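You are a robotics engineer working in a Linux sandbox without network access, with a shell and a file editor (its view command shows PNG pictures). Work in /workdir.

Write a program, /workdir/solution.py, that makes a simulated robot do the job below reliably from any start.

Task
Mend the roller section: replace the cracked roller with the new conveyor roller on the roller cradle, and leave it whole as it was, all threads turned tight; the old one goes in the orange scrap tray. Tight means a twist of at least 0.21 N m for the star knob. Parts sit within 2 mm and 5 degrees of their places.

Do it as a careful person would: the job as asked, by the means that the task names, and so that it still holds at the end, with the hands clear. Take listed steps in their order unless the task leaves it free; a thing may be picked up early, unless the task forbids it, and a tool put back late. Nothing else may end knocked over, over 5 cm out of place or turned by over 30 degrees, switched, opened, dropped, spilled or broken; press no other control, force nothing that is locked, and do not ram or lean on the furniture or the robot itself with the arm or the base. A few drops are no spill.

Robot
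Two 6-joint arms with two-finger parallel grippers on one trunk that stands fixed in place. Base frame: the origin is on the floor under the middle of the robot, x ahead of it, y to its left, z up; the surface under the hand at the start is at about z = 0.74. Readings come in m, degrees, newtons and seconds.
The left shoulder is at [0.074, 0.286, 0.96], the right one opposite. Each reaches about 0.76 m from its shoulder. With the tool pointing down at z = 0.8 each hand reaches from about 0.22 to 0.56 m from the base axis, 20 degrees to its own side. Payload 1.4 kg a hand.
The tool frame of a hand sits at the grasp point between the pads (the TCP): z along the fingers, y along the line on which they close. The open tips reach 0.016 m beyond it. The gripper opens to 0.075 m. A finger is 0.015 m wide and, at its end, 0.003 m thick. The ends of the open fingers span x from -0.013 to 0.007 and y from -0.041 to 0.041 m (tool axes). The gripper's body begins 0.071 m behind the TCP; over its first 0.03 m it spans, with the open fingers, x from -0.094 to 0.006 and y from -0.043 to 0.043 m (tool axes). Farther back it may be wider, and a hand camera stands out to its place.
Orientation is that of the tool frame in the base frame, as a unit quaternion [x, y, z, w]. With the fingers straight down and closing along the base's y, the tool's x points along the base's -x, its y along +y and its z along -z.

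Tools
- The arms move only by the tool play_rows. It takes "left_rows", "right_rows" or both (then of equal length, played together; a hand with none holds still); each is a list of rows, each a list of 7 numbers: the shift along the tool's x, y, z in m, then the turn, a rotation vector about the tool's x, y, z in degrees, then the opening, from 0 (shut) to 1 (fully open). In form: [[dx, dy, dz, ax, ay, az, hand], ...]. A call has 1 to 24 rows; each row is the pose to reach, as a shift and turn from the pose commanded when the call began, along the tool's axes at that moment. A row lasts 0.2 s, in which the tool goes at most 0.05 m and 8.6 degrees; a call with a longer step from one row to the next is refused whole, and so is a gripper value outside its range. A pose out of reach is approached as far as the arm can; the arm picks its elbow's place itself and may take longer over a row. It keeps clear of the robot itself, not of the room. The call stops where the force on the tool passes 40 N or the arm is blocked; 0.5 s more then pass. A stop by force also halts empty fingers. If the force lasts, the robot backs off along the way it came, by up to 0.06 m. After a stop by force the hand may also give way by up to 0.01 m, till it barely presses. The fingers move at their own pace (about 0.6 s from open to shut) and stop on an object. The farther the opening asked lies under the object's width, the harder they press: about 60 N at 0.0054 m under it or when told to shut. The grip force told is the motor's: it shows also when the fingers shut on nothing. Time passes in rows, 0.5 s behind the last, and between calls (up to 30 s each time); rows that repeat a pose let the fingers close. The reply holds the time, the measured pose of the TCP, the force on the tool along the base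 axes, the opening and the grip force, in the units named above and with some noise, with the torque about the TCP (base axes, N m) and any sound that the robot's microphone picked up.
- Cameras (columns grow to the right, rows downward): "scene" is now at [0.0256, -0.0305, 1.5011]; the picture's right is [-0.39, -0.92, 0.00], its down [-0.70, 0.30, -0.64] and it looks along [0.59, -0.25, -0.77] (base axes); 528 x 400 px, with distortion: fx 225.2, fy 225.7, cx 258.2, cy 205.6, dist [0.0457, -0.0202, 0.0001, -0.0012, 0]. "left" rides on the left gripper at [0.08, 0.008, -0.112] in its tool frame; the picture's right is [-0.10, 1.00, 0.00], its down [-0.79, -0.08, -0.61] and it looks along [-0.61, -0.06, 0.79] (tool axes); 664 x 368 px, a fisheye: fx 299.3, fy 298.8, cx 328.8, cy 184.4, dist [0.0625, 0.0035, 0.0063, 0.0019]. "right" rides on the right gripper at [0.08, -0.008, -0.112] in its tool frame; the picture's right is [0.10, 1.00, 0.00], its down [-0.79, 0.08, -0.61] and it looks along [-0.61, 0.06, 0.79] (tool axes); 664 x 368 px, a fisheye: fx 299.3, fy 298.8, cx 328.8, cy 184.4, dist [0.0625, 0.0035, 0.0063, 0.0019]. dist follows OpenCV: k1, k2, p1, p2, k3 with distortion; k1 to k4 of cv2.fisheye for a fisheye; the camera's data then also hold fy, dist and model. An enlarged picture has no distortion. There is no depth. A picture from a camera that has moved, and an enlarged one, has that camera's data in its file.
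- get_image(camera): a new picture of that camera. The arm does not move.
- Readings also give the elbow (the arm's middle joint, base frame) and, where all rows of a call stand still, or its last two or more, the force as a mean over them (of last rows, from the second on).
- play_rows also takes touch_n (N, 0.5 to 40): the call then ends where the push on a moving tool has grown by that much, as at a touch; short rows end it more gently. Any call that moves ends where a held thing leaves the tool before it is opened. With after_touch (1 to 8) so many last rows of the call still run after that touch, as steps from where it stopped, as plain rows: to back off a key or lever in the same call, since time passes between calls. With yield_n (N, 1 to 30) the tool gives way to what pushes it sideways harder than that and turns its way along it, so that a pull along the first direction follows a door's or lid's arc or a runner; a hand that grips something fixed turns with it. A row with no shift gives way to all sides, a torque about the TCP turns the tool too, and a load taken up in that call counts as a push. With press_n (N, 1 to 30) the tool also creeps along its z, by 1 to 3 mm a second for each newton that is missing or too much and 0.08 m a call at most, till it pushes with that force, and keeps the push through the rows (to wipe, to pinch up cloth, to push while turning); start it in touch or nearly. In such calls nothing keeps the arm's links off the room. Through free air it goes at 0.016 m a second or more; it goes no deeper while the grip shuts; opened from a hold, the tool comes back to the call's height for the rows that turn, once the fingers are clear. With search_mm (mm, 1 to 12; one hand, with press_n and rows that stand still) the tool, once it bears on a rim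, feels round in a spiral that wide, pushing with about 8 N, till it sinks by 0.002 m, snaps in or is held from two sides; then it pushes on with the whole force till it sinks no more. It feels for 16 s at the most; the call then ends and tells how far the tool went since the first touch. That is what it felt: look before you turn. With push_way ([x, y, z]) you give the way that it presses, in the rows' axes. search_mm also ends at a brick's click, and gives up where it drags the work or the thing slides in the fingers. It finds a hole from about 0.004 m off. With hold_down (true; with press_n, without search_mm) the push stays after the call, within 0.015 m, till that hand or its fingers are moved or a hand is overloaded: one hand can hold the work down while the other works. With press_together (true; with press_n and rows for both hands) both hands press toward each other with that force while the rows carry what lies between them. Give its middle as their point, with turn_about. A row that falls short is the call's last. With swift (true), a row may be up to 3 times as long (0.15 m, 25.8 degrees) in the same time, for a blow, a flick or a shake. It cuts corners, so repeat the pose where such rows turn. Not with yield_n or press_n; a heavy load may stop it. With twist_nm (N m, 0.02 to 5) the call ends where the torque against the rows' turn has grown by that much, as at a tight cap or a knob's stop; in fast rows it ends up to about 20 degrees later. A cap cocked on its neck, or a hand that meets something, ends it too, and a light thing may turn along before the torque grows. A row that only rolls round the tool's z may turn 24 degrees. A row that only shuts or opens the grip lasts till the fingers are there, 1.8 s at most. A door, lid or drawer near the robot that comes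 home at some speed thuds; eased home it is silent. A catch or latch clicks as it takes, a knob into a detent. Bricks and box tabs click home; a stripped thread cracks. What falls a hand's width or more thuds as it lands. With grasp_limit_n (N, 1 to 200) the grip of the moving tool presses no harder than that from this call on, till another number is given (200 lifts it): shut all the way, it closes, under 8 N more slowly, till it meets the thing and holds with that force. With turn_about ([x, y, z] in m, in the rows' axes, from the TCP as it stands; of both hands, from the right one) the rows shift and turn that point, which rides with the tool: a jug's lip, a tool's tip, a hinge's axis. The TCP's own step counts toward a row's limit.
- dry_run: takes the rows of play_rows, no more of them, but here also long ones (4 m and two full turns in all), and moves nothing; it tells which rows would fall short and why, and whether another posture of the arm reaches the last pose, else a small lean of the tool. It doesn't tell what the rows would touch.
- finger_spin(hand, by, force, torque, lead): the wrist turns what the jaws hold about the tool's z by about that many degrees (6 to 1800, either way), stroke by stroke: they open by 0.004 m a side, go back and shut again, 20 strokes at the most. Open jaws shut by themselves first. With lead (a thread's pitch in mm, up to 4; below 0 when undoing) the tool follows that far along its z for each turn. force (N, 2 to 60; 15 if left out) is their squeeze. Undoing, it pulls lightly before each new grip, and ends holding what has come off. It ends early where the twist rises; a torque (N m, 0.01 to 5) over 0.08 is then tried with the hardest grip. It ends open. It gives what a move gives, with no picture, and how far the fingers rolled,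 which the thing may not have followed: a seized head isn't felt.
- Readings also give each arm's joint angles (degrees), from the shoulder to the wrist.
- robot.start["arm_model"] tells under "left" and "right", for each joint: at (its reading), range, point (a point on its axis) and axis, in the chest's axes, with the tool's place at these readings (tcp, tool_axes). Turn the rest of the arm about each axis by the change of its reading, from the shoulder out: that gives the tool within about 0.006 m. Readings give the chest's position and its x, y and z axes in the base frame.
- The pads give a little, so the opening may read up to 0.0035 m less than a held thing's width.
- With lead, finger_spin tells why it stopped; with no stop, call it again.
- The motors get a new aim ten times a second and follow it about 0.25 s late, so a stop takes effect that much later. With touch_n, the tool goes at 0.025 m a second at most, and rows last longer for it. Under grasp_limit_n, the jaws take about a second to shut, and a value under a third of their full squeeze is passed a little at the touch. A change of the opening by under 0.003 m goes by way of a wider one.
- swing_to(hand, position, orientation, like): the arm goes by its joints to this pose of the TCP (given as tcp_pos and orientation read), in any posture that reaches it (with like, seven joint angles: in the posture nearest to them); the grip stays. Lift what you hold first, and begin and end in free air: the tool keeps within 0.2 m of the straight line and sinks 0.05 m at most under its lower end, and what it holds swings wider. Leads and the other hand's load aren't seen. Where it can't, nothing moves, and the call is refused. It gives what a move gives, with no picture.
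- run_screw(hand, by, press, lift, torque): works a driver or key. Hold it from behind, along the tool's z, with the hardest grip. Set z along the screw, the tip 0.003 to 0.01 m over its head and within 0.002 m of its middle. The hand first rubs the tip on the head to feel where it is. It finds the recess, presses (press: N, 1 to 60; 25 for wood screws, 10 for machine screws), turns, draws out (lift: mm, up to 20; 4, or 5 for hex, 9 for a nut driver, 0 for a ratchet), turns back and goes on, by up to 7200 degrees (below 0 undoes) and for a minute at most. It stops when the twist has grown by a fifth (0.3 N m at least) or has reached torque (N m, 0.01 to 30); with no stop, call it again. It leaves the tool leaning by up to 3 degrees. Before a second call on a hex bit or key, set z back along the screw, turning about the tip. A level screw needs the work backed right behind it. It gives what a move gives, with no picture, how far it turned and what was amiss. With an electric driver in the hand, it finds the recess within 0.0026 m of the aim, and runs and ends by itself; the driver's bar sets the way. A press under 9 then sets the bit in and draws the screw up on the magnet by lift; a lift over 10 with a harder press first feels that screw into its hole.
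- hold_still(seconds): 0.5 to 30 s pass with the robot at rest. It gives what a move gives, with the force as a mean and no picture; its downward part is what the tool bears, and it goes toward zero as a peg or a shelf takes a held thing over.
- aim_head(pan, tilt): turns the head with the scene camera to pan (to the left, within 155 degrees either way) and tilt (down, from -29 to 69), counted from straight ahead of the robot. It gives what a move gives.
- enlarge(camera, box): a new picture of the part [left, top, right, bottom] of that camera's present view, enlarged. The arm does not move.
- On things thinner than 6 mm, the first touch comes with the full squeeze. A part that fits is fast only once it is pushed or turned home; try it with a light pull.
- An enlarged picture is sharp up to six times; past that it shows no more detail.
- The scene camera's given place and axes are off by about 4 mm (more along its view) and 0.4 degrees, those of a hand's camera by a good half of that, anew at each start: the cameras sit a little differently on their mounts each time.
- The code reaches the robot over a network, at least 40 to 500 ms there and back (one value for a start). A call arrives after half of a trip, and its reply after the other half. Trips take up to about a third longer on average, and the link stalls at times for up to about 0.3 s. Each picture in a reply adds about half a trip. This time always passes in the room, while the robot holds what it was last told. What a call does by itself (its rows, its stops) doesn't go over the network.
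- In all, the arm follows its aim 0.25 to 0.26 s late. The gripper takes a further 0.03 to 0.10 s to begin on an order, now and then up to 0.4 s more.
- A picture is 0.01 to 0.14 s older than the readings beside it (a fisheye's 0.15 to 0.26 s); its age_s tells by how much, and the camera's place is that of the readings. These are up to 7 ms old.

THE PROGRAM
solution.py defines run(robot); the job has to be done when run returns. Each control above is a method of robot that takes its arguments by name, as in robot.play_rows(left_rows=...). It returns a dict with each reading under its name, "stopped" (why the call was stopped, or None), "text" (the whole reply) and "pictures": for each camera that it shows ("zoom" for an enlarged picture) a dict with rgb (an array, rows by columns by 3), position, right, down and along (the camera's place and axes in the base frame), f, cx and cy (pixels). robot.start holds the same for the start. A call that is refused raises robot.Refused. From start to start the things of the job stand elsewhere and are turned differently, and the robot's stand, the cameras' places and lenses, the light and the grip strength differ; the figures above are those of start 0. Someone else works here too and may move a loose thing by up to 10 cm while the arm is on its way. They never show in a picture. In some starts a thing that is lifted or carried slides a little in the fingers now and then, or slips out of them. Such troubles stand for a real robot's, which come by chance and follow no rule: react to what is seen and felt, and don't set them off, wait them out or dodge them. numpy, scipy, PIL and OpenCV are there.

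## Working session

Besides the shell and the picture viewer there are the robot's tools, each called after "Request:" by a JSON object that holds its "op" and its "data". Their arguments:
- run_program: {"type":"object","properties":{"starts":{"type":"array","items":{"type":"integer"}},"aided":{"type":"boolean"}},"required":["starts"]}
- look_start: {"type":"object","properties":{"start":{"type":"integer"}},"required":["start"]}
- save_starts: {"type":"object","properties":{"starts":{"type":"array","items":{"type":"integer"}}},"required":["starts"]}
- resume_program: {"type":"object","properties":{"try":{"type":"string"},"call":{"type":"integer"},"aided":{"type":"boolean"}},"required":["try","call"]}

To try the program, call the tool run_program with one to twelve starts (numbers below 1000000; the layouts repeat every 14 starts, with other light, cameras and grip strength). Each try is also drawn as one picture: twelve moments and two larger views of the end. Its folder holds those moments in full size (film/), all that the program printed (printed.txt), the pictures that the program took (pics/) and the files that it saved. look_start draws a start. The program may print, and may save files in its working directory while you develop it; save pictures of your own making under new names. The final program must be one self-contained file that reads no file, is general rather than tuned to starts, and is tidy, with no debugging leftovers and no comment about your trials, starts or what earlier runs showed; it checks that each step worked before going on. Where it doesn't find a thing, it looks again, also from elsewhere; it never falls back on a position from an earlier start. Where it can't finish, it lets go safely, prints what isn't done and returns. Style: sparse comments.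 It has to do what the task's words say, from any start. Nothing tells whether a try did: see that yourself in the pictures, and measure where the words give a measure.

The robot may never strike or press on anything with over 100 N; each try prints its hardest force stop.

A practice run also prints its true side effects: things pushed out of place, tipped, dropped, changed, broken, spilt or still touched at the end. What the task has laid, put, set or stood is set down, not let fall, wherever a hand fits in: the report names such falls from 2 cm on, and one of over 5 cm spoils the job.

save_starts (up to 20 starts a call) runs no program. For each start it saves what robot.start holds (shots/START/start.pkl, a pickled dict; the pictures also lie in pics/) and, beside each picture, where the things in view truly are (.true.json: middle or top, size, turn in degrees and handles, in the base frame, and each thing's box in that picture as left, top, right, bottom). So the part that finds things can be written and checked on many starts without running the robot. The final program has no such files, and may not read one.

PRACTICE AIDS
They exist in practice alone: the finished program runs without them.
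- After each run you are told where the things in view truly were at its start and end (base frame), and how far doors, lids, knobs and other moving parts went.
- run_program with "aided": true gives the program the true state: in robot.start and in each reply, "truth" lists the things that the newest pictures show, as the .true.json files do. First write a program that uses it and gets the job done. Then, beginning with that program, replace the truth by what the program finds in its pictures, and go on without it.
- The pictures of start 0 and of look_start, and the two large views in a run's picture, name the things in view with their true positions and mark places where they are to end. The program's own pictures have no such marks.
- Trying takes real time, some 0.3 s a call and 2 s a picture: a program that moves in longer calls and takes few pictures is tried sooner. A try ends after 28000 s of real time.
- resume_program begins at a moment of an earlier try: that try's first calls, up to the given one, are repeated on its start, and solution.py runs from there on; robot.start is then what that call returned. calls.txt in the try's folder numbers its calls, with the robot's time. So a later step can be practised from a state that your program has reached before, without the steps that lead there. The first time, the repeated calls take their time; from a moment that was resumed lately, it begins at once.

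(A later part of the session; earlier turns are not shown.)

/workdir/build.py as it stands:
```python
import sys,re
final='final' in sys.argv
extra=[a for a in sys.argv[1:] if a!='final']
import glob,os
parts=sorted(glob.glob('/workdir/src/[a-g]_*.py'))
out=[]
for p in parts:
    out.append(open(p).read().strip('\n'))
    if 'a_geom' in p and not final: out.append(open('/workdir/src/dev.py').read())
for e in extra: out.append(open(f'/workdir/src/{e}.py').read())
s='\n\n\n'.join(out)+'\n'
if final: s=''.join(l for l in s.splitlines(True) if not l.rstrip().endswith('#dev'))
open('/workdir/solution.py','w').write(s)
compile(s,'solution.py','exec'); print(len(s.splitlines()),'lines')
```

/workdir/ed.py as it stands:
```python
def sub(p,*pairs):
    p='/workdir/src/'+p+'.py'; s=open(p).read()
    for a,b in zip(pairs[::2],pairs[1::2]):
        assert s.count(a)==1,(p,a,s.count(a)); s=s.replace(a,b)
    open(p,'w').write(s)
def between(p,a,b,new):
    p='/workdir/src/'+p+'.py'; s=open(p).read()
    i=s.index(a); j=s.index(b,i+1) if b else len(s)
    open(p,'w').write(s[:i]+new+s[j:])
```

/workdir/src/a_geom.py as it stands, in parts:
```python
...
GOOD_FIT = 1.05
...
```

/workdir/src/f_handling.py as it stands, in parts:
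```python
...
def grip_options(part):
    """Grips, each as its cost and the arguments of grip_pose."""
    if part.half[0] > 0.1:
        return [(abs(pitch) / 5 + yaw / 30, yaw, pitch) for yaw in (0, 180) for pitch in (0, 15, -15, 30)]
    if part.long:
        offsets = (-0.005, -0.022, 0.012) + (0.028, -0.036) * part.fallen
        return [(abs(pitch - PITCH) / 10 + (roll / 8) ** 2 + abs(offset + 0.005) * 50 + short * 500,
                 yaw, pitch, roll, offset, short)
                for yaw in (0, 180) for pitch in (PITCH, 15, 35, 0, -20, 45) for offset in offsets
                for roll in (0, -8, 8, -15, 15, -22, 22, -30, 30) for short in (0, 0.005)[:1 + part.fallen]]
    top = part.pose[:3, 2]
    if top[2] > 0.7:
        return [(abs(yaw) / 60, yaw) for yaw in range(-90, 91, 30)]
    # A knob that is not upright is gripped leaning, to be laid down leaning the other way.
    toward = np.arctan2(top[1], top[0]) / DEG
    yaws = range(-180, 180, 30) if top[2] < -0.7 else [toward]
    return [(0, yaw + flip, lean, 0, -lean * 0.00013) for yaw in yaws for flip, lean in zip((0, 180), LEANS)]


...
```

Request:
{"op": "run_program", "data": {"starts": [1,2,3,4,5,6,7,8,9,10,11,12], "aided": true}}

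```text
start 1: the program crashed; ended at 200 s after 105 calls; force stops 0; side effects: none; picture: runs/024_start1/film.png
truly, at the start (base frame, m): conveyor roller middle [0.515, -0.023, 0.785], turned -90.0 degrees; conveyor roller middle [0.515, -0.074, 0.785], turned -90.0 degrees; conveyor roller middle [0.515, -0.125, 0.785], turned -90.0 degrees; conveyor roller middle [0.662, -0.376, 0.752], turned -171.0 degrees; conveyor roller middle [0.515, -0.226, 0.785], turned -90.0 degrees; conveyor roller middle [0.515, -0.277, 0.785], turned -90.0 degrees; guide rail middle [0.455, -0.15, 0.8], turned -90.0 degrees; guide rail middle [0.575, -0.15, 0.8], turned -90.0 degrees; star knob middle [0.455, -0.15, 0.82], turned -90.0 degrees; star knob middle [0.575, -0.15, 0.82], turned -90.0 degrees; cracked roller middle [0.515, -0.175, 0.785], turned -90.0 degrees; orange scrap tray top [0.515, 0.16, 0.744], turned -90.0 degrees; bearing box middle [0.24, 0.01, 0.757], turned -95.0 degrees; photo eye box middle [0.28, -0.41, 0.755], turned -98.0 degrees; scrap tray middle [0.515, 0.16, 0.757], turned -90.0 degrees; roller cradle middle [0.515, -0.45, 0.749], turned -90.0 degrees
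truly, at the end (base frame, m): conveyor roller middle [0.515, -0.023, 0.785], turned -90.0 degrees; conveyor roller middle [0.515, -0.074, 0.785], turned -90.0 degrees; conveyor roller middle [0.515, -0.125, 0.785], turned -90.0 degrees; conveyor roller middle [0.662, -0.376, 0.752], turned -171.0 degrees; conveyor roller middle [0.515, -0.226, 0.785], turned -90.0 degrees; conveyor roller middle [0.515, -0.277, 0.785], turned -90.0 degrees; guide rail middle [0.455, -0.15, 0.8], turned -90.0 degrees; guide rail middle [0.575, -0.15, 0.8], turned -90.0 degrees; star knob middle [0.41, -0.152, 0.75], turned 60.0 degrees; star knob middle [0.575, -0.15, 0.82], turned -90.0 degrees; cracked roller middle [0.515, -0.175, 0.785], turned -90.0 degrees; orange scrap tray top [0.515, 0.16, 0.744], turned -90.0 degrees; photo eye box middle [0.28, -0.41, 0.755], turned -98.0 degrees
Traceback (most recent call last):
  File "solution.py", line 1700, in run
    Job(robot).run()
    ~~~~~~~~~~~~~~^^
  File "solution.py", line 1678, in run
    self.attempt(step)
    ~~~~~~~~~~~~^^^^^^
  File "solution.py", line 1658, in attempt
    self.take_stock()
    ~~~~~~~~~~~~~~~^^
  File "solution.py", line 1356, in take_stock
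    elif self.bench.find(part):
         ~~~~~~~~~~~~~~~^^^^^^
  File "solution.py", line 984, in find
    guesses = [(part.home, GOOD_FIT)] * (part.fallen and part.home is not None)
              ~~~~~~~~~~~~~~~~~~~~~~~~^~~~~~~~~~~~~~~~~~~~~~~~~~~~~~~~~~~~~~~~~
TypeError: can't multiply sequence by non-int of type 'numpy.bool'

start 2: the program crashed; ended at 209 s after 98 calls; force stops 0; side effects: none; picture: runs/024_start2/film.png
truly, at the start (base frame, m): conveyor roller middle [0.515, 0.027, 0.785], turned -90.0 degrees; conveyor roller middle [0.515, -0.024, 0.785], turned -90.0 degrees; conveyor roller middle [0.515, -0.075, 0.785], turned -90.0 degrees; conveyor roller middle [0.382, -0.305, 0.752], turned 167.0 degrees; conveyor roller middle [0.515, -0.176, 0.785], turned -90.0 degrees; conveyor roller middle [0.515, -0.227, 0.785], turned -90.0 degrees; guide rail middle [0.455, -0.1, 0.8], turned -90.0 degrees; guide rail middle [0.575, -0.1, 0.8], turned -90.0 degrees; star knob middle [0.455, -0.1, 0.82], turned -90.0 degrees; star knob middle [0.575, -0.1, 0.82], turned -90.0 degrees; cracked roller middle [0.515, -0.125, 0.785], turned -90.0 degrees; orange scrap tray top [0.515, 0.21, 0.744], turned -90.0 degrees; bearing box middle [0.24, 0.06, 0.757], turned -95.0 degrees; photo eye box middle [0.28, -0.36, 0.755], turned -98.0 degrees; scrap tray middle [0.515, 0.21, 0.757], turned -90.0 degrees; roller cradle middle [0.515, -0.4, 0.749], turned -90.0 degrees
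truly, at the end (base frame, m): conveyor roller middle [0.515, 0.027, 0.785], turned -90.0 degrees; conveyor roller middle [0.515, -0.024, 0.785], turned -90.0 degrees; conveyor roller middle [0.515, -0.075, 0.785], turned -90.0 degrees; conveyor roller middle [0.382, -0.305, 0.752], turned 167.0 degrees; conveyor roller middle [0.515, -0.176, 0.785], turned -90.0 degrees; conveyor roller middle [0.515, -0.227, 0.785], turned -90.0 degrees; guide rail middle [0.455, -0.1, 0.8], turned -90.0 degrees; guide rail middle [0.575, -0.1, 0.8], turned -90.0 degrees; star knob middle [0.316, -0.102, 0.75], turned 130.0 degrees; star knob middle [0.575, -0.1, 0.82], turned -90.0 degrees; cracked roller middle [0.515, -0.125, 0.785], turned -90.0 degrees; orange scrap tray top [0.515, 0.21, 0.744], turned -90.0 degrees; photo eye box middle [0.28, -0.36, 0.755], turned -98.0 degrees
Traceback (most recent call last):
  File "solution.py", line 1700, in run
    Job(robot).run()
    ~~~~~~~~~~~~~~^^
  File "solution.py", line 1678, in run
    self.attempt(step)
    ~~~~~~~~~~~~^^^^^^
  File "solution.py", line 1658, in attempt
    self.take_stock()
    ~~~~~~~~~~~~~~~^^
  File "solution.py", line 1356, in take_stock
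    elif self.bench.find(part):
         ~~~~~~~~~~~~~~~^^^^^^
  File "solution.py", line 984, in find
    guesses = [(part.home, GOOD_FIT)] * (part.fallen and part.home is not None)
              ~~~~~~~~~~~~~~~~~~~~~~~~^~~~~~~~~~~~~~~~~~~~~~~~~~~~~~~~~~~~~~~~~
TypeError: can't multiply sequence by non-int of type 'numpy.bool'

start 3: the program crashed; ended at 180 s after 101 calls; force stops 0; side effects: none; picture: runs/024_start3/film.png
truly, at the start (base frame, m): conveyor roller middle [0.515, -0.073, 0.785], turned -90.0 degrees; conveyor roller middle [0.515, -0.124, 0.785], turned -90.0 degrees; conveyor roller middle [0.515, -0.175, 0.785], turned -90.0 degrees; conveyor roller middle [0.522, -0.602, 0.752], turned -45.0 degrees; conveyor roller middle [0.515, -0.276, 0.785], turned -90.0 degrees; conveyor roller middle [0.515, -0.327, 0.785], turned -90.0 degrees; guide rail middle [0.455, -0.2, 0.8], turned -90.0 degrees; guide rail middle [0.575, -0.2, 0.8], turned -90.0 degrees; star knob middle [0.455, -0.2, 0.82], turned -90.0 degrees; star knob middle [0.575, -0.2, 0.82], turned -90.0 degrees; cracked roller middle [0.515, -0.225, 0.785], turned -90.0 degrees; orange scrap tray top [0.515, 0.11, 0.744], turned -90.0 degrees; bearing box middle [0.24, -0.04, 0.757], turned -95.0 degrees; photo eye box middle [0.28, -0.46, 0.755], turned -98.0 degrees; scrap tray middle [0.515, 0.11, 0.757], turned -90.0 degrees; roller cradle middle [0.515, -0.5, 0.749], turned -90.0 degrees
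truly, at the end (base frame, m): conveyor roller middle [0.515, -0.073, 0.785], turned -90.0 degrees; conveyor roller middle [0.515, -0.124, 0.785], turned -90.0 degrees; conveyor roller middle [0.515, -0.175, 0.785], turned -90.0 degrees; conveyor roller middle [0.522, -0.602, 0.752], turned -45.0 degrees; conveyor roller middle [0.515, -0.276, 0.785], turned -90.0 degrees; conveyor roller middle [0.515, -0.327, 0.785], turned -90.0 degrees; guide rail middle [0.455, -0.2, 0.8], turned -90.0 degrees; guide rail middle [0.575, -0.2, 0.8], turned -90.0 degrees; star knob middle [0.418, -0.202, 0.75], turned 50.0 degrees; star knob middle [0.575, -0.2, 0.82], turned -90.0 degrees; cracked roller middle [0.515, -0.225, 0.785], turned -90.0 degrees; orange scrap tray top [0.515, 0.11, 0.744], turned -90.0 degrees; photo eye box middle [0.28, -0.46, 0.755], turned -98.0 degrees
Traceback (most recent call last):
  File "solution.py", line 1700, in run
    Job(robot).run()
    ~~~~~~~~~~~~~~^^
  File "solution.py", line 1678, in run
    self.attempt(step)
    ~~~~~~~~~~~~^^^^^^
  File "solution.py", line 1658, in attempt
    self.take_stock()
    ~~~~~~~~~~~~~~~^^
  File "solution.py", line 1356, in take_stock
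    elif self.bench.find(part):
         ~~~~~~~~~~~~~~~^^^^^^
  File "solution.py", line 984, in find
    guesses = [(part.home, GOOD_FIT)] * (part.fallen and part.home is not None)
              ~~~~~~~~~~~~~~~~~~~~~~~~^~~~~~~~~~~~~~~~~~~~~~~~~~~~~~~~~~~~~~~~~
TypeError: can't multiply sequence by non-int of type 'numpy.bool'

start 4: the program crashed; ended at 190 s after 107 calls; force stops 0; side effects: none; picture: runs/024_start4/film.png
truly, at the start (base frame, m): conveyor roller middle [0.515, -0.073, 0.785], turned -90.0 degrees; conveyor roller middle [0.515, -0.124, 0.785], turned -90.0 degrees; conveyor roller middle [0.515, -0.175, 0.785], turned -90.0 degrees; conveyor roller middle [0.64, -0.361, 0.752], turned -179.0 degrees; conveyor roller middle [0.515, -0.276, 0.785], turned -90.0 degrees; conveyor roller middle [0.515, -0.327, 0.785], turned -90.0 degrees; guide rail middle [0.455, -0.2, 0.8], turned -90.0 degrees; guide rail middle [0.575, -0.2, 0.8], turned -90.0 degrees; star knob middle [0.455, -0.2, 0.82], turned -90.0 degrees; star knob middle [0.575, -0.2, 0.82], turned -90.0 degrees; cracked roller middle [0.515, -0.225, 0.785], turned -90.0 degrees; orange scrap tray top [0.515, 0.11, 0.744], turned -90.0 degrees; bearing box middle [0.24, -0.04, 0.757], turned -95.0 degrees; photo eye box middle [0.28, -0.46, 0.755], turned -98.0 degrees; scrap tray middle [0.515, 0.11, 0.757], turned -90.0 degrees; roller cradle middle [0.515, -0.5, 0.749], turned -90.0 degrees
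truly, at the end (base frame, m): conveyor roller middle [0.515, -0.073, 0.785], turned -90.0 degrees; conveyor roller middle [0.515, -0.124, 0.785], turned -90.0 degrees; conveyor roller middle [0.515, -0.175, 0.785], turned -90.0 degrees; conveyor roller middle [0.64, -0.361, 0.752], turned -179.0 degrees; conveyor roller middle [0.515, -0.276, 0.785], turned -90.0 degrees; conveyor roller middle [0.515, -0.327, 0.785], turned -90.0 degrees; guide rail middle [0.455, -0.2, 0.8], turned -90.0 degrees; guide rail middle [0.575, -0.2, 0.8], turned -90.0 degrees; star knob middle [0.406, -0.205, 0.75], turned 67.0 degrees; star knob middle [0.575, -0.2, 0.82], turned -90.0 degrees; cracked roller middle [0.515, -0.225, 0.785], turned -90.0 degrees; orange scrap tray top [0.515, 0.11, 0.744], turned -90.0 degrees; photo eye box middle [0.28, -0.46, 0.755], turned -98.0 degrees
Traceback (most recent call last):
  File "solution.py", line 1700, in run
    Job(robot).run()
    ~~~~~~~~~~~~~~^^
  File "solution.py", line 1678, in run
    self.attempt(step)
    ~~~~~~~~~~~~^^^^^^
  File "solution.py", line 1658, in attempt
    self.take_stock()
    ~~~~~~~~~~~~~~~^^
  File "solution.py", line 1356, in take_stock
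    elif self.bench.find(part):
         ~~~~~~~~~~~~~~~^^^^^^
  File "solution.py", line 984, in find
    guesses = [(part.home, GOOD_FIT)] * (part.fallen and part.home is not None)
              ~~~~~~~~~~~~~~~~~~~~~~~~^~~~~~~~~~~~~~~~~~~~~~~~~~~~~~~~~~~~~~~~~
TypeError: can't multiply sequence by non-int of type 'numpy.bool'

start 5: the program crashed; ended at 182 s after 100 calls; force stops 0; side effects: none; picture: runs/024_start5/film.png
truly, at the start (base frame, m): conveyor roller middle [0.515, 0.027, 0.785], turned -90.0 degrees; conveyor roller middle [0.515, -0.024, 0.785], turned -90.0 degrees; conveyor roller middle [0.515, -0.075, 0.785], turned -90.0 degrees; conveyor roller middle [0.328, -0.141, 0.752], turned 19.0 degrees; conveyor roller middle [0.515, -0.176, 0.785], turned -90.0 degrees; conveyor roller middle [0.515, -0.227, 0.785], turned -90.0 degrees; guide rail middle [0.455, -0.1, 0.8], turned -90.0 degrees; guide rail middle [0.575, -0.1, 0.8], turned -90.0 degrees; star knob middle [0.455, -0.1, 0.82], turned -90.0 degrees; star knob middle [0.575, -0.1, 0.82], turned -90.0 degrees; cracked roller middle [0.515, -0.125, 0.785], turned -90.0 degrees; orange scrap tray top [0.515, 0.21, 0.744], turned -90.0 degrees; bearing box middle [0.24, 0.06, 0.757], turned -95.0 degrees; photo eye box middle [0.28, -0.36, 0.755], turned -98.0 degrees; scrap tray middle [0.515, 0.21, 0.757], turned -90.0 degrees; roller cradle middle [0.515, -0.4, 0.749], turned -90.0 degrees
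truly, at the end (base frame, m): conveyor roller middle [0.515, 0.027, 0.785], turned -90.0 degrees; conveyor roller middle [0.515, -0.024, 0.785], turned -90.0 degrees; conveyor roller middle [0.515, -0.075, 0.785], turned -90.0 degrees; conveyor roller middle [0.328, -0.141, 0.752], turned 19.0 degrees; conveyor roller middle [0.515, -0.176, 0.785], turned -90.0 degrees; conveyor roller middle [0.515, -0.227, 0.785], turned -90.0 degrees; guide rail middle [0.455, -0.1, 0.8], turned -90.0 degrees; guide rail middle [0.575, -0.1, 0.8], turned -90.0 degrees; star knob middle [0.405, -0.1, 0.75], turned 55.0 degrees; star knob middle [0.575, -0.1, 0.82], turned -90.0 degrees; cracked roller middle [0.515, -0.125, 0.785], turned -90.0 degrees; orange scrap tray top [0.515, 0.21, 0.744], turned -90.0 degrees; photo eye box middle [0.28, -0.36, 0.755], turned -98.0 degrees
Traceback (most recent call last):
  File "solution.py", line 1700, in run
    Job(robot).run()
    ~~~~~~~~~~~~~~^^
  File "solution.py", line 1678, in run
    self.attempt(step)
    ~~~~~~~~~~~~^^^^^^
  File "solution.py", line 1658, in attempt
    self.take_stock()
    ~~~~~~~~~~~~~~~^^
  File "solution.py", line 1356, in take_stock
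    elif self.bench.find(part):
         ~~~~~~~~~~~~~~~^^^^^^
  File "solution.py", line 984, in find
    guesses = [(part.home, GOOD_FIT)] * (part.fallen and part.home is not None)
              ~~~~~~~~~~~~~~~~~~~~~~~~^~~~~~~~~~~~~~~~~~~~~~~~~~~~~~~~~~~~~~~~~
TypeError: can't multiply sequence by non-int of type 'numpy.bool'

start 6: the program crashed; ended at 200 s after 98 calls; force stops 0; side effects: none; picture: runs/024_start6/film.png
truly, at the start (base frame, m): conveyor roller middle [0.515, -0.023, 0.785], turned -90.0 degrees; conveyor roller middle [0.515, -0.074, 0.785], turned -90.0 degrees; conveyor roller middle [0.515, -0.125, 0.785], turned -90.0 degrees; conveyor roller middle [0.611, -0.451, 0.752], turned 170.0 degrees; conveyor roller middle [0.515, -0.226, 0.785], turned -90.0 degrees; conveyor roller middle [0.515, -0.277, 0.785], turned -90.0 degrees; guide rail middle [0.455, -0.15, 0.8], turned -90.0 degrees; guide rail middle [0.575, -0.15, 0.8], turned -90.0 degrees; star knob middle [0.455, -0.15, 0.82], turned -90.0 degrees; star knob middle [0.575, -0.15, 0.82], turned -90.0 degrees; cracked roller middle [0.515, -0.175, 0.785], turned -90.0 degrees; orange scrap tray top [0.515, 0.16, 0.744], turned -90.0 degrees; bearing box middle [0.24, 0.01, 0.757], turned -95.0 degrees; photo eye box middle [0.28, -0.41, 0.755], turned -98.0 degrees; scrap tray middle [0.515, 0.16, 0.757], turned -90.0 degrees; roller cradle middle [0.515, -0.45, 0.749], turned -90.0 degrees
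truly, at the end (base frame, m): conveyor roller middle [0.515, -0.023, 0.785], turned -90.0 degrees; conveyor roller middle [0.515, -0.074, 0.785], turned -90.0 degrees; conveyor roller middle [0.515, -0.125, 0.785], turned -90.0 degrees; conveyor roller middle [0.611, -0.451, 0.752], turned 170.0 degrees; conveyor roller middle [0.515, -0.226, 0.785], turned -90.0 degrees; conveyor roller middle [0.515, -0.277, 0.785], turned -90.0 degrees; guide rail middle [0.455, -0.15, 0.8], turned -90.0 degrees; guide rail middle [0.575, -0.15, 0.8], turned -90.0 degrees; star knob middle [0.259, -0.166, 0.75], turned 119.0 degrees; star knob middle [0.575, -0.15, 0.82], turned -90.0 degrees; cracked roller middle [0.515, -0.175, 0.785], turned -90.0 degrees; orange scrap tray top [0.515, 0.16, 0.744], turned -90.0 degrees; photo eye box middle [0.28, -0.41, 0.755], turned -98.0 degrees
Traceback (most recent call last):
  File "solution.py", line 1700, in run
    Job(robot).run()
    ~~~~~~~~~~~~~~^^
  File "solution.py", line 1678, in run
    self.attempt(step)
    ~~~~~~~~~~~~^^^^^^
  File "solution.py", line 1658, in attempt
    self.take_stock()
    ~~~~~~~~~~~~~~~^^
  File "solution.py", line 1356, in take_stock
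    elif self.bench.find(part):
         ~~~~~~~~~~~~~~~^^^^^^
  File "solution.py", line 984, in find
    guesses = [(part.home, GOOD_FIT)] * (part.fallen and part.home is not None)
              ~~~~~~~~~~~~~~~~~~~~~~~~^~~~~~~~~~~~~~~~~~~~~~~~~~~~~~~~~~~~~~~~~
TypeError: can't multiply sequence by non-int of type 'numpy.bool'

start 7: the program crashed; ended at 204 s after 103 calls; force stops 0; side effects: none; picture: runs/024_start7/film.png
truly, at the start (base frame, m): conveyor roller middle [0.515, 0.027, 0.785], turned -90.0 degrees; conveyor roller middle [0.515, -0.024, 0.785], turned -90.0 degrees; conveyor roller middle [0.515, -0.075, 0.785], turned -90.0 degrees; conveyor roller middle [0.671, -0.376, 0.752], turned 66.0 degrees; conveyor roller middle [0.515, -0.176, 0.785], turned -90.0 degrees; conveyor roller middle [0.515, -0.227, 0.785], turned -90.0 degrees; guide rail middle [0.455, -0.1, 0.8], turned -90.0 degrees; guide rail middle [0.575, -0.1, 0.8], turned -90.0 degrees; star knob middle [0.455, -0.1, 0.82], turned -90.0 degrees; star knob middle [0.575, -0.1, 0.82], turned -90.0 degrees; cracked roller middle [0.515, -0.125, 0.785], turned -90.0 degrees; orange scrap tray top [0.515, 0.21, 0.744], turned -90.0 degrees; bearing box middle [0.24, 0.06, 0.757], turned -95.0 degrees; photo eye box middle [0.28, -0.36, 0.755], turned -98.0 degrees; scrap tray middle [0.515, 0.21, 0.757], turned -90.0 degrees; roller cradle middle [0.515, -0.4, 0.749], turned -90.0 degrees
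truly, at the end (base frame, m): conveyor roller middle [0.515, 0.027, 0.785], turned -90.0 degrees; conveyor roller middle [0.515, -0.024, 0.785], turned -90.0 degrees; conveyor roller middle [0.515, -0.075, 0.785], turned -90.0 degrees; conveyor roller middle [0.671, -0.376, 0.752], turned 66.0 degrees; conveyor roller middle [0.515, -0.176, 0.785], turned -90.0 degrees; conveyor roller middle [0.515, -0.227, 0.785], turned -90.0 degrees; guide rail middle [0.455, -0.1, 0.8], turned -90.0 degrees; guide rail middle [0.575, -0.1, 0.8], turned -90.0 degrees; star knob middle [0.385, -0.1, 0.75], turned 46.0 degrees; star knob middle [0.575, -0.1, 0.82], turned -90.0 degrees; cracked roller middle [0.515, -0.125, 0.785], turned -90.0 degrees; orange scrap tray top [0.515, 0.21, 0.744], turned -90.0 degrees; photo eye box middle [0.28, -0.36, 0.755], turned -98.0 degrees
Traceback (most recent call last):
  File "solution.py", line 1700, in run
    Job(robot).run()
    ~~~~~~~~~~~~~~^^
  File "solution.py", line 1678, in run
    self.attempt(step)
    ~~~~~~~~~~~~^^^^^^
  File "solution.py", line 1658, in attempt
    self.take_stock()
    ~~~~~~~~~~~~~~~^^
  File "solution.py", line 1356, in take_stock
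    elif self.bench.find(part):
         ~~~~~~~~~~~~~~~^^^^^^
  File "solution.py", line 984, in find
    guesses = [(part.home, GOOD_FIT)] * (part.fallen and part.home is not None)
              ~~~~~~~~~~~~~~~~~~~~~~~~^~~~~~~~~~~~~~~~~~~~~~~~~~~~~~~~~~~~~~~~~
TypeError: can't multiply sequence by non-int of type 'numpy.bool'

start 8: the program crashed; ended at 201 s after 102 calls; force stops 0; side effects: none; picture: runs/024_start8/film.png
truly, at the start (base frame, m): conveyor roller middle [0.515, -0.023, 0.785], turned -90.0 degrees; conveyor roller middle [0.515, -0.074, 0.785], turned -90.0 degrees; conveyor roller middle [0.515, -0.125, 0.785], turned -90.0 degrees; conveyor roller middle [0.35, -0.205, 0.752], turned -157.0 degrees; conveyor roller middle [0.515, -0.226, 0.785], turned -90.0 degrees; conveyor roller middle [0.515, -0.277, 0.785], turned -90.0 degrees; guide rail middle [0.455, -0.15, 0.8], turned -90.0 degrees; guide rail middle [0.575, -0.15, 0.8], turned -90.0 degrees; star knob middle [0.455, -0.15, 0.82], turned -90.0 degrees; star knob middle [0.575, -0.15, 0.82], turned -90.0 degrees; cracked roller middle [0.515, -0.175, 0.785], turned -90.0 degrees; orange scrap tray top [0.515, 0.16, 0.744], turned -90.0 degrees; bearing box middle [0.24, 0.01, 0.757], turned -95.0 degrees; photo eye box middle [0.28, -0.41, 0.755], turned -98.0 degrees; scrap tray middle [0.515, 0.16, 0.757], turned -90.0 degrees; roller cradle middle [0.515, -0.45, 0.749], turned -90.0 degrees
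truly, at the end (base frame, m): conveyor roller middle [0.515, -0.023, 0.785], turned -90.0 degrees; conveyor roller middle [0.515, -0.074, 0.785], turned -90.0 degrees; conveyor roller middle [0.515, -0.125, 0.785], turned -90.0 degrees; conveyor roller middle [0.35, -0.205, 0.752], turned -157.0 degrees; conveyor roller middle [0.515, -0.226, 0.785], turned -90.0 degrees; conveyor roller middle [0.515, -0.277, 0.785], turned -90.0 degrees; guide rail middle [0.455, -0.15, 0.8], turned -90.0 degrees; guide rail middle [0.575, -0.15, 0.8], turned -90.0 degrees; star knob middle [0.385, -0.149, 0.75], turned 45.0 degrees; star knob middle [0.575, -0.15, 0.82], turned -90.0 degrees; cracked roller middle [0.515, -0.175, 0.785], turned -90.0 degrees; orange scrap tray top [0.515, 0.16, 0.744], turned -90.0 degrees; photo eye box middle [0.28, -0.41, 0.755], turned -98.0 degrees
Traceback (most recent call last):
  File "solution.py", line 1700, in run
    Job(robot).run()
    ~~~~~~~~~~~~~~^^
  File "solution.py", line 1678, in run
    self.attempt(step)
    ~~~~~~~~~~~~^^^^^^
  File "solution.py", line 1658, in attempt
    self.take_stock()
    ~~~~~~~~~~~~~~~^^
  File "solution.py", line 1356, in take_stock
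    elif self.bench.find(part):
         ~~~~~~~~~~~~~~~^^^^^^
  File "solution.py", line 984, in find
    guesses = [(part.home, GOOD_FIT)] * (part.fallen and part.home is not None)
              ~~~~~~~~~~~~~~~~~~~~~~~~^~~~~~~~~~~~~~~~~~~~~~~~~~~~~~~~~~~~~~~~~
TypeError: can't multiply sequence by non-int of type 'numpy.bool'

start 9: the program crashed; ended at 182 s after 102 calls; force stops 0; side effects: none; picture: runs/024_start9/film.png
truly, at the start (base frame, m): conveyor roller middle [0.515, 0.027, 0.785], turned -90.0 degrees; conveyor roller middle [0.515, -0.024, 0.785], turned -90.0 degrees; conveyor roller middle [0.515, -0.075, 0.785], turned -90.0 degrees; conveyor roller middle [0.4, -0.311, 0.752], turned 59.0 degrees; conveyor roller middle [0.515, -0.176, 0.785], turned -90.0 degrees; conveyor roller middle [0.515, -0.227, 0.785], turned -90.0 degrees; guide rail middle [0.455, -0.1, 0.8], turned -90.0 degrees; guide rail middle [0.575, -0.1, 0.8], turned -90.0 degrees; star knob middle [0.455, -0.1, 0.82], turned -90.0 degrees; star knob middle [0.575, -0.1, 0.82], turned -90.0 degrees; cracked roller middle [0.515, -0.125, 0.785], turned -90.0 degrees; orange scrap tray top [0.515, 0.21, 0.744], turned -90.0 degrees; bearing box middle [0.24, 0.06, 0.757], turned -95.0 degrees; photo eye box middle [0.28, -0.36, 0.755], turned -98.0 degrees; scrap tray middle [0.515, 0.21, 0.757], turned -90.0 degrees; roller cradle middle [0.515, -0.4, 0.749], turned -90.0 degrees
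truly, at the end (base frame, m): conveyor roller middle [0.515, 0.027, 0.785], turned -90.0 degrees; conveyor roller middle [0.515, -0.024, 0.785], turned -90.0 degrees; conveyor roller middle [0.515, -0.075, 0.785], turned -90.0 degrees; conveyor roller middle [0.4, -0.311, 0.752], turned 59.0 degrees; conveyor roller middle [0.515, -0.176, 0.785], turned -90.0 degrees; conveyor roller middle [0.515, -0.227, 0.785], turned -90.0 degrees; guide rail middle [0.455, -0.1, 0.8], turned -90.0 degrees; guide rail middle [0.575, -0.1, 0.8], turned -90.0 degrees; star knob middle [0.408, -0.105, 0.75], turned 64.0 degrees; star knob middle [0.575, -0.1, 0.82], turned -90.0 degrees; cracked roller middle [0.515, -0.125, 0.785], turned -90.0 degrees; orange scrap tray top [0.515, 0.21, 0.744], turned -90.0 degrees; photo eye box middle [0.28, -0.36, 0.755], turned -98.0 degrees
Traceback (most recent call last):
  File "solution.py", line 1700, in run
    Job(robot).run()
    ~~~~~~~~~~~~~~^^
  File "solution.py", line 1678, in run
    self.attempt(step)
    ~~~~~~~~~~~~^^^^^^
  File "solution.py", line 1658, in attempt
    self.take_stock()
    ~~~~~~~~~~~~~~~^^
  File "solution.py", line 1356, in take_stock
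    elif self.bench.find(part):
         ~~~~~~~~~~~~~~~^^^^^^
  File "solution.py", line 984, in find
    guesses = [(part.home, GOOD_FIT)] * (part.fallen and part.home is not None)
              ~~~~~~~~~~~~~~~~~~~~~~~~^~~~~~~~~~~~~~~~~~~~~~~~~~~~~~~~~~~~~~~~~
TypeError: can't multiply sequence by non-int of type 'numpy.bool'

start 10: the program crashed; ended at 181 s after 99 calls; force stops 0; side effects: none; picture: runs/024_start10/film.png
truly, at the start (base frame, m): conveyor roller middle [0.515, -0.023, 0.785], turned -90.0 degrees; conveyor roller middle [0.515, -0.074, 0.785], turned -90.0 degrees; conveyor roller middle [0.515, -0.125, 0.785], turned -90.0 degrees; conveyor roller middle [0.503, -0.568, 0.752], turned -56.0 degrees; conveyor roller middle [0.515, -0.226, 0.785], turned -90.0 degrees; conveyor roller middle [0.515, -0.277, 0.785], turned -90.0 degrees; guide rail middle [0.455, -0.15, 0.8], turned -90.0 degrees; guide rail middle [0.575, -0.15, 0.8], turned -90.0 degrees; star knob middle [0.455, -0.15, 0.82], turned -90.0 degrees; star knob middle [0.575, -0.15, 0.82], turned -90.0 degrees; cracked roller middle [0.515, -0.175, 0.785], turned -90.0 degrees; orange scrap tray top [0.515, 0.16, 0.744], turned -90.0 degrees; bearing box middle [0.24, 0.01, 0.757], turned -95.0 degrees; photo eye box middle [0.28, -0.41, 0.755], turned -98.0 degrees; scrap tray middle [0.515, 0.16, 0.757], turned -90.0 degrees; roller cradle middle [0.531, -0.48, 0.749], turned -54.0 degrees
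truly, at the end (base frame, m): conveyor roller middle [0.515, -0.023, 0.785], turned -90.0 degrees; conveyor roller middle [0.515, -0.074, 0.785], turned -90.0 degrees; conveyor roller middle [0.515, -0.125, 0.785], turned -90.0 degrees; conveyor roller middle [0.503, -0.568, 0.752], turned -56.0 degrees; conveyor roller middle [0.515, -0.226, 0.785], turned -90.0 degrees; conveyor roller middle [0.515, -0.277, 0.785], turned -90.0 degrees; guide rail middle [0.455, -0.15, 0.8], turned -90.0 degrees; guide rail middle [0.575, -0.15, 0.8], turned -90.0 degrees; star knob middle [0.318, -0.153, 0.756], turned 86.0 degrees; star knob middle [0.575, -0.15, 0.82], turned -90.0 degrees; cracked roller middle [0.515, -0.175, 0.785], turned -90.0 degrees; orange scrap tray top [0.515, 0.16, 0.744], turned -90.0 degrees; photo eye box middle [0.28, -0.41, 0.755], turned -98.0 degrees
Traceback (most recent call last):
  File "solution.py", line 1700, in run
    Job(robot).run()
    ~~~~~~~~~~~~~~^^
  File "solution.py", line 1678, in run
    self.attempt(step)
    ~~~~~~~~~~~~^^^^^^
  File "solution.py", line 1658, in attempt
    self.take_stock()
    ~~~~~~~~~~~~~~~^^
  File "solution.py", line 1356, in take_stock
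    elif self.bench.find(part):
         ~~~~~~~~~~~~~~~^^^^^^
  File "solution.py", line 984, in find
    guesses = [(part.home, GOOD_FIT)] * (part.fallen and part.home is not None)
              ~~~~~~~~~~~~~~~~~~~~~~~~^~~~~~~~~~~~~~~~~~~~~~~~~~~~~~~~~~~~~~~~~
TypeError: can't multiply sequence by non-int of type 'numpy.bool'

start 11: the program crashed; ended at 180 s after 102 calls; force stops 0; side effects: none; picture: runs/024_start11/film.png
truly, at the start (base frame, m): conveyor roller middle [0.515, -0.023, 0.785], turned -90.0 degrees; conveyor roller middle [0.515, -0.074, 0.785], turned -90.0 degrees; conveyor roller middle [0.515, -0.125, 0.785], turned -90.0 degrees; conveyor roller middle [0.53, -0.529, 0.752], turned -148.0 degrees; conveyor roller middle [0.515, -0.226, 0.785], turned -90.0 degrees; conveyor roller middle [0.515, -0.277, 0.785], turned -90.0 degrees; guide rail middle [0.455, -0.15, 0.8], turned -90.0 degrees; guide rail middle [0.575, -0.15, 0.8], turned -90.0 degrees; star knob middle [0.455, -0.15, 0.82], turned -90.0 degrees; star knob middle [0.575, -0.15, 0.82], turned -90.0 degrees; cracked roller middle [0.515, -0.175, 0.785], turned -90.0 degrees; orange scrap tray top [0.515, 0.16, 0.744], turned -90.0 degrees; bearing box middle [0.24, 0.01, 0.757], turned -95.0 degrees; photo eye box middle [0.28, -0.41, 0.755], turned -98.0 degrees; scrap tray middle [0.515, 0.16, 0.757], turned -90.0 degrees; roller cradle middle [0.515, -0.448, 0.749], turned -90.0 degrees
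truly, at the end (base frame, m): conveyor roller middle [0.515, -0.023, 0.785], turned -90.0 degrees; conveyor roller middle [0.515, -0.074, 0.785], turned -90.0 degrees; conveyor roller middle [0.515, -0.125, 0.785], turned -90.0 degrees; conveyor roller middle [0.53, -0.529, 0.752], turned -148.0 degrees; conveyor roller middle [0.515, -0.226, 0.785], turned -90.0 degrees; conveyor roller middle [0.515, -0.277, 0.785], turned -90.0 degrees; guide rail middle [0.455, -0.15, 0.8], turned -90.0 degrees; guide rail middle [0.575, -0.15, 0.8], turned -90.0 degrees; star knob middle [0.387, -0.151, 0.75], turned 50.0 degrees; star knob middle [0.575, -0.15, 0.82], turned -90.0 degrees; cracked roller middle [0.515, -0.175, 0.785], turned -90.0 degrees; orange scrap tray top [0.515, 0.16, 0.744], turned -90.0 degrees; photo eye box middle [0.28, -0.41, 0.755], turned -98.0 degrees
Traceback (most recent call last):
  File "solution.py", line 1700, in run
    Job(robot).run()
    ~~~~~~~~~~~~~~^^
  File "solution.py", line 1678, in run
    self.attempt(step)
    ~~~~~~~~~~~~^^^^^^
  File "solution.py", line 1658, in attempt
    self.take_stock()
    ~~~~~~~~~~~~~~~^^
  File "solution.py", line 1356, in take_stock
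    elif self.bench.find(part):
         ~~~~~~~~~~~~~~~^^^^^^
  File "solution.py", line 984, in find
    guesses = [(part.home, GOOD_FIT)] * (part.fallen and part.home is not None)
              ~~~~~~~~~~~~~~~~~~~~~~~~^~~~~~~~~~~~~~~~~~~~~~~~~~~~~~~~~~~~~~~~~
TypeError: can't multiply sequence by non-int of type 'numpy.bool'

start 12: the program crashed; ended at 208 s after 99 calls; force stops 0; side effects: none; picture: runs/024_start12/film.png
truly, at the start (base frame, m): conveyor roller middle [0.515, -0.073, 0.785], turned -90.0 degrees; conveyor roller middle [0.515, -0.124, 0.785], turned -90.0 degrees; conveyor roller middle [0.515, -0.175, 0.785], turned -90.0 degrees; conveyor roller middle [0.39, -0.559, 0.752], turned 135.0 degrees; conveyor roller middle [0.515, -0.276, 0.785], turned -90.0 degrees; conveyor roller middle [0.515, -0.327, 0.785], turned -90.0 degrees; guide rail middle [0.455, -0.2, 0.8], turned -90.0 degrees; guide rail middle [0.575, -0.2, 0.8], turned -90.0 degrees; star knob middle [0.455, -0.2, 0.82], turned -90.0 degrees; star knob middle [0.575, -0.2, 0.82], turned -90.0 degrees; cracked roller middle [0.515, -0.225, 0.785], turned -90.0 degrees; orange scrap tray top [0.515, 0.11, 0.744], turned -90.0 degrees; bearing box middle [0.24, -0.04, 0.757], turned -95.0 degrees; photo eye box middle [0.28, -0.46, 0.755], turned -98.0 degrees; scrap tray middle [0.515, 0.11, 0.757], turned -90.0 degrees; roller cradle middle [0.515, -0.5, 0.749], turned -90.0 degrees
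truly, at the end (base frame, m): conveyor roller middle [0.515, -0.073, 0.785], turned -90.0 degrees; conveyor roller middle [0.515, -0.124, 0.785], turned -90.0 degrees; conveyor roller middle [0.515, -0.175, 0.785], turned -90.0 degrees; conveyor roller middle [0.39, -0.559, 0.752], turned 135.0 degrees; conveyor roller middle [0.515, -0.276, 0.785], turned -90.0 degrees; conveyor roller middle [0.515, -0.327, 0.785], turned -90.0 degrees; guide rail middle [0.454, -0.2, 0.8], turned -90.0 degrees; guide rail middle [0.575, -0.2, 0.8], turned -90.0 degrees; star knob middle [0.41, -0.201, 0.75], turned 54.0 degrees; star knob middle [0.575, -0.2, 0.82], turned -90.0 degrees; cracked roller middle [0.515, -0.225, 0.785], turned -90.0 degrees; orange scrap tray top [0.515, 0.11, 0.744], turned -90.0 degrees; photo eye box middle [0.28, -0.46, 0.755], turned -98.0 degrees
Traceback (most recent call last):
  File "solution.py", line 1700, in run
    Job(robot).run()
    ~~~~~~~~~~~~~~^^
  File "solution.py", line 1678, in run
    self.attempt(step)
    ~~~~~~~~~~~~^^^^^^
  File "solution.py", line 1658, in attempt
    self.take_stock()
    ~~~~~~~~~~~~~~~^^
  File "solution.py", line 1356, in take_stock
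    elif self.bench.find(part):
         ~~~~~~~~~~~~~~~^^^^^^
  File "solution.py", line 984, in find
    guesses = [(part.home, GOOD_FIT)] * (part.fallen and part.home is not None)
              ~~~~~~~~~~~~~~~~~~~~~~~~^~~~~~~~~~~~~~~~~~~~~~~~~~~~~~~~~~~~~~~~~
TypeError: can't multiply sequence by non-int of type 'numpy.bool'
```

```bash
cd /workdir; python3 - <<'E'
from ed import *
sub('e_bench','''                guesses = [(part.home, GOOD_FIT)] * (part.fallen and part.home is not None)
''','''                guesses = [(part.home, GOOD_FIT)] if part.fallen else []
''')
sub('f_handling','''        offsets = (-0.005, -0.022, 0.012) + (0.028, -0.036) * part.fallen
''','''        offsets = (-0.005, -0.022, 0.012, 0.028, -0.036) if part.fallen else (-0.005, -0.022, 0.012)
''','''for short in (0, 0.005)[:1 + part.fallen]]''','''for short in ((0, 0.005) if part.fallen else (0,))]''')
E
grep -n "\* part.fallen\|fallen)" src/*.py; python3 build.py x9; rm -rf runs/024_*
```

```text
1701 lines
```

Request:
{"op": "run_program", "data": {"starts": [2,10], "aided": true}}

```text
start 2: the program ran to its end; ended at 1035 s after 512 calls; force stops 0; side effects: none; picture: runs/025_start2/film.png
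truly, at the start (base frame, m): conveyor roller middle [0.515, 0.027, 0.785], turned -90.0 degrees; conveyor roller middle [0.515, -0.024, 0.785], turned -90.0 degrees; conveyor roller middle [0.515, -0.075, 0.785], turned -90.0 degrees; conveyor roller middle [0.382, -0.305, 0.752], turned 167.0 degrees; conveyor roller middle [0.515, -0.176, 0.785], turned -90.0 degrees; conveyor roller middle [0.515, -0.227, 0.785], turned -90.0 degrees; guide rail middle [0.455, -0.1, 0.8], turned -90.0 degrees; guide rail middle [0.575, -0.1, 0.8], turned -90.0 degrees; star knob middle [0.455, -0.1, 0.82], turned -90.0 degrees; star knob middle [0.575, -0.1, 0.82], turned -90.0 degrees; cracked roller middle [0.515, -0.125, 0.785], turned -90.0 degrees; orange scrap tray top [0.515, 0.21, 0.744], turned -90.0 degrees; bearing box middle [0.24, 0.06, 0.757], turned -95.0 degrees; photo eye box middle [0.28, -0.36, 0.755], turned -98.0 degrees; scrap tray middle [0.515, 0.21, 0.757], turned -90.0 degrees; roller cradle middle [0.515, -0.4, 0.749], turned -90.0 degrees
truly, at the end (base frame, m): conveyor roller middle [0.515, 0.027, 0.785], turned -90.0 degrees; conveyor roller middle [0.515, -0.024, 0.785], turned -90.0 degrees; conveyor roller middle [0.515, -0.075, 0.785], turned -90.0 degrees; conveyor roller middle [0.516, -0.125, 0.785], turned 90.0 degrees; conveyor roller middle [0.515, -0.176, 0.785], turned -90.0 degrees; conveyor roller middle [0.515, -0.227, 0.785], turned -90.0 degrees; guide rail middle [0.455, -0.1, 0.8], turned -90.0 degrees; guide rail middle [0.575, -0.1, 0.8], turned -90.0 degrees; star knob middle [0.455, -0.1, 0.82], turned -171.0 degrees; star knob middle [0.575, -0.1, 0.82], turned -124.0 degrees; cracked roller middle [0.515, 0.208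, 0.756], turned 90.0 degrees; orange scrap tray top [0.515, 0.209, 0.744], turned -90.0 degrees; photo eye box middle [0.28, -0.36, 0.755], turned -98.0 degrees

start 10: the program ran to its end; ended at 852 s after 501 calls; force stops 0; side effects: none; picture: runs/025_start10/film.png
truly, at the start (base frame, m): conveyor roller middle [0.515, -0.023, 0.785], turned -90.0 degrees; conveyor roller middle [0.515, -0.074, 0.785], turned -90.0 degrees; conveyor roller middle [0.515, -0.125, 0.785], turned -90.0 degrees; conveyor roller middle [0.503, -0.568, 0.752], turned -56.0 degrees; conveyor roller middle [0.515, -0.226, 0.785], turned -90.0 degrees; conveyor roller middle [0.515, -0.277, 0.785], turned -90.0 degrees; guide rail middle [0.455, -0.15, 0.8], turned -90.0 degrees; guide rail middle [0.575, -0.15, 0.8], turned -90.0 degrees; star knob middle [0.455, -0.15, 0.82], turned -90.0 degrees; star knob middle [0.575, -0.15, 0.82], turned -90.0 degrees; cracked roller middle [0.515, -0.175, 0.785], turned -90.0 degrees; orange scrap tray top [0.515, 0.16, 0.744], turned -90.0 degrees; bearing box middle [0.24, 0.01, 0.757], turned -95.0 degrees; photo eye box middle [0.28, -0.41, 0.755], turned -98.0 degrees; scrap tray middle [0.515, 0.16, 0.757], turned -90.0 degrees; roller cradle middle [0.531, -0.48, 0.749], turned -54.0 degrees
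truly, at the end (base frame, m): conveyor roller middle [0.515, -0.023, 0.785], turned -90.0 degrees; conveyor roller middle [0.515, -0.074, 0.785], turned -90.0 degrees; conveyor roller middle [0.515, -0.125, 0.785], turned -90.0 degrees; conveyor roller middle [0.516, -0.175, 0.785], turned -90.0 degrees; conveyor roller middle [0.516, -0.227, 0.785], turned -90.0 degrees; conveyor roller middle [0.515, -0.277, 0.785], turned -90.0 degrees; guide rail middle [0.455, -0.15, 0.8], turned -90.0 degrees; guide rail middle [0.575, -0.15, 0.8], turned -90.0 degrees; star knob middle [0.455, -0.15, 0.82], turned 125.0 degrees; star knob middle [0.575, -0.15, 0.82], turned -125.0 degrees; cracked roller middle [0.511, 0.159, 0.756], turned -90.0 degrees; orange scrap tray top [0.515, 0.16, 0.744], turned -90.0 degrees; photo eye box middle [0.28, -0.41, 0.755], turned -98.0 degrees
```

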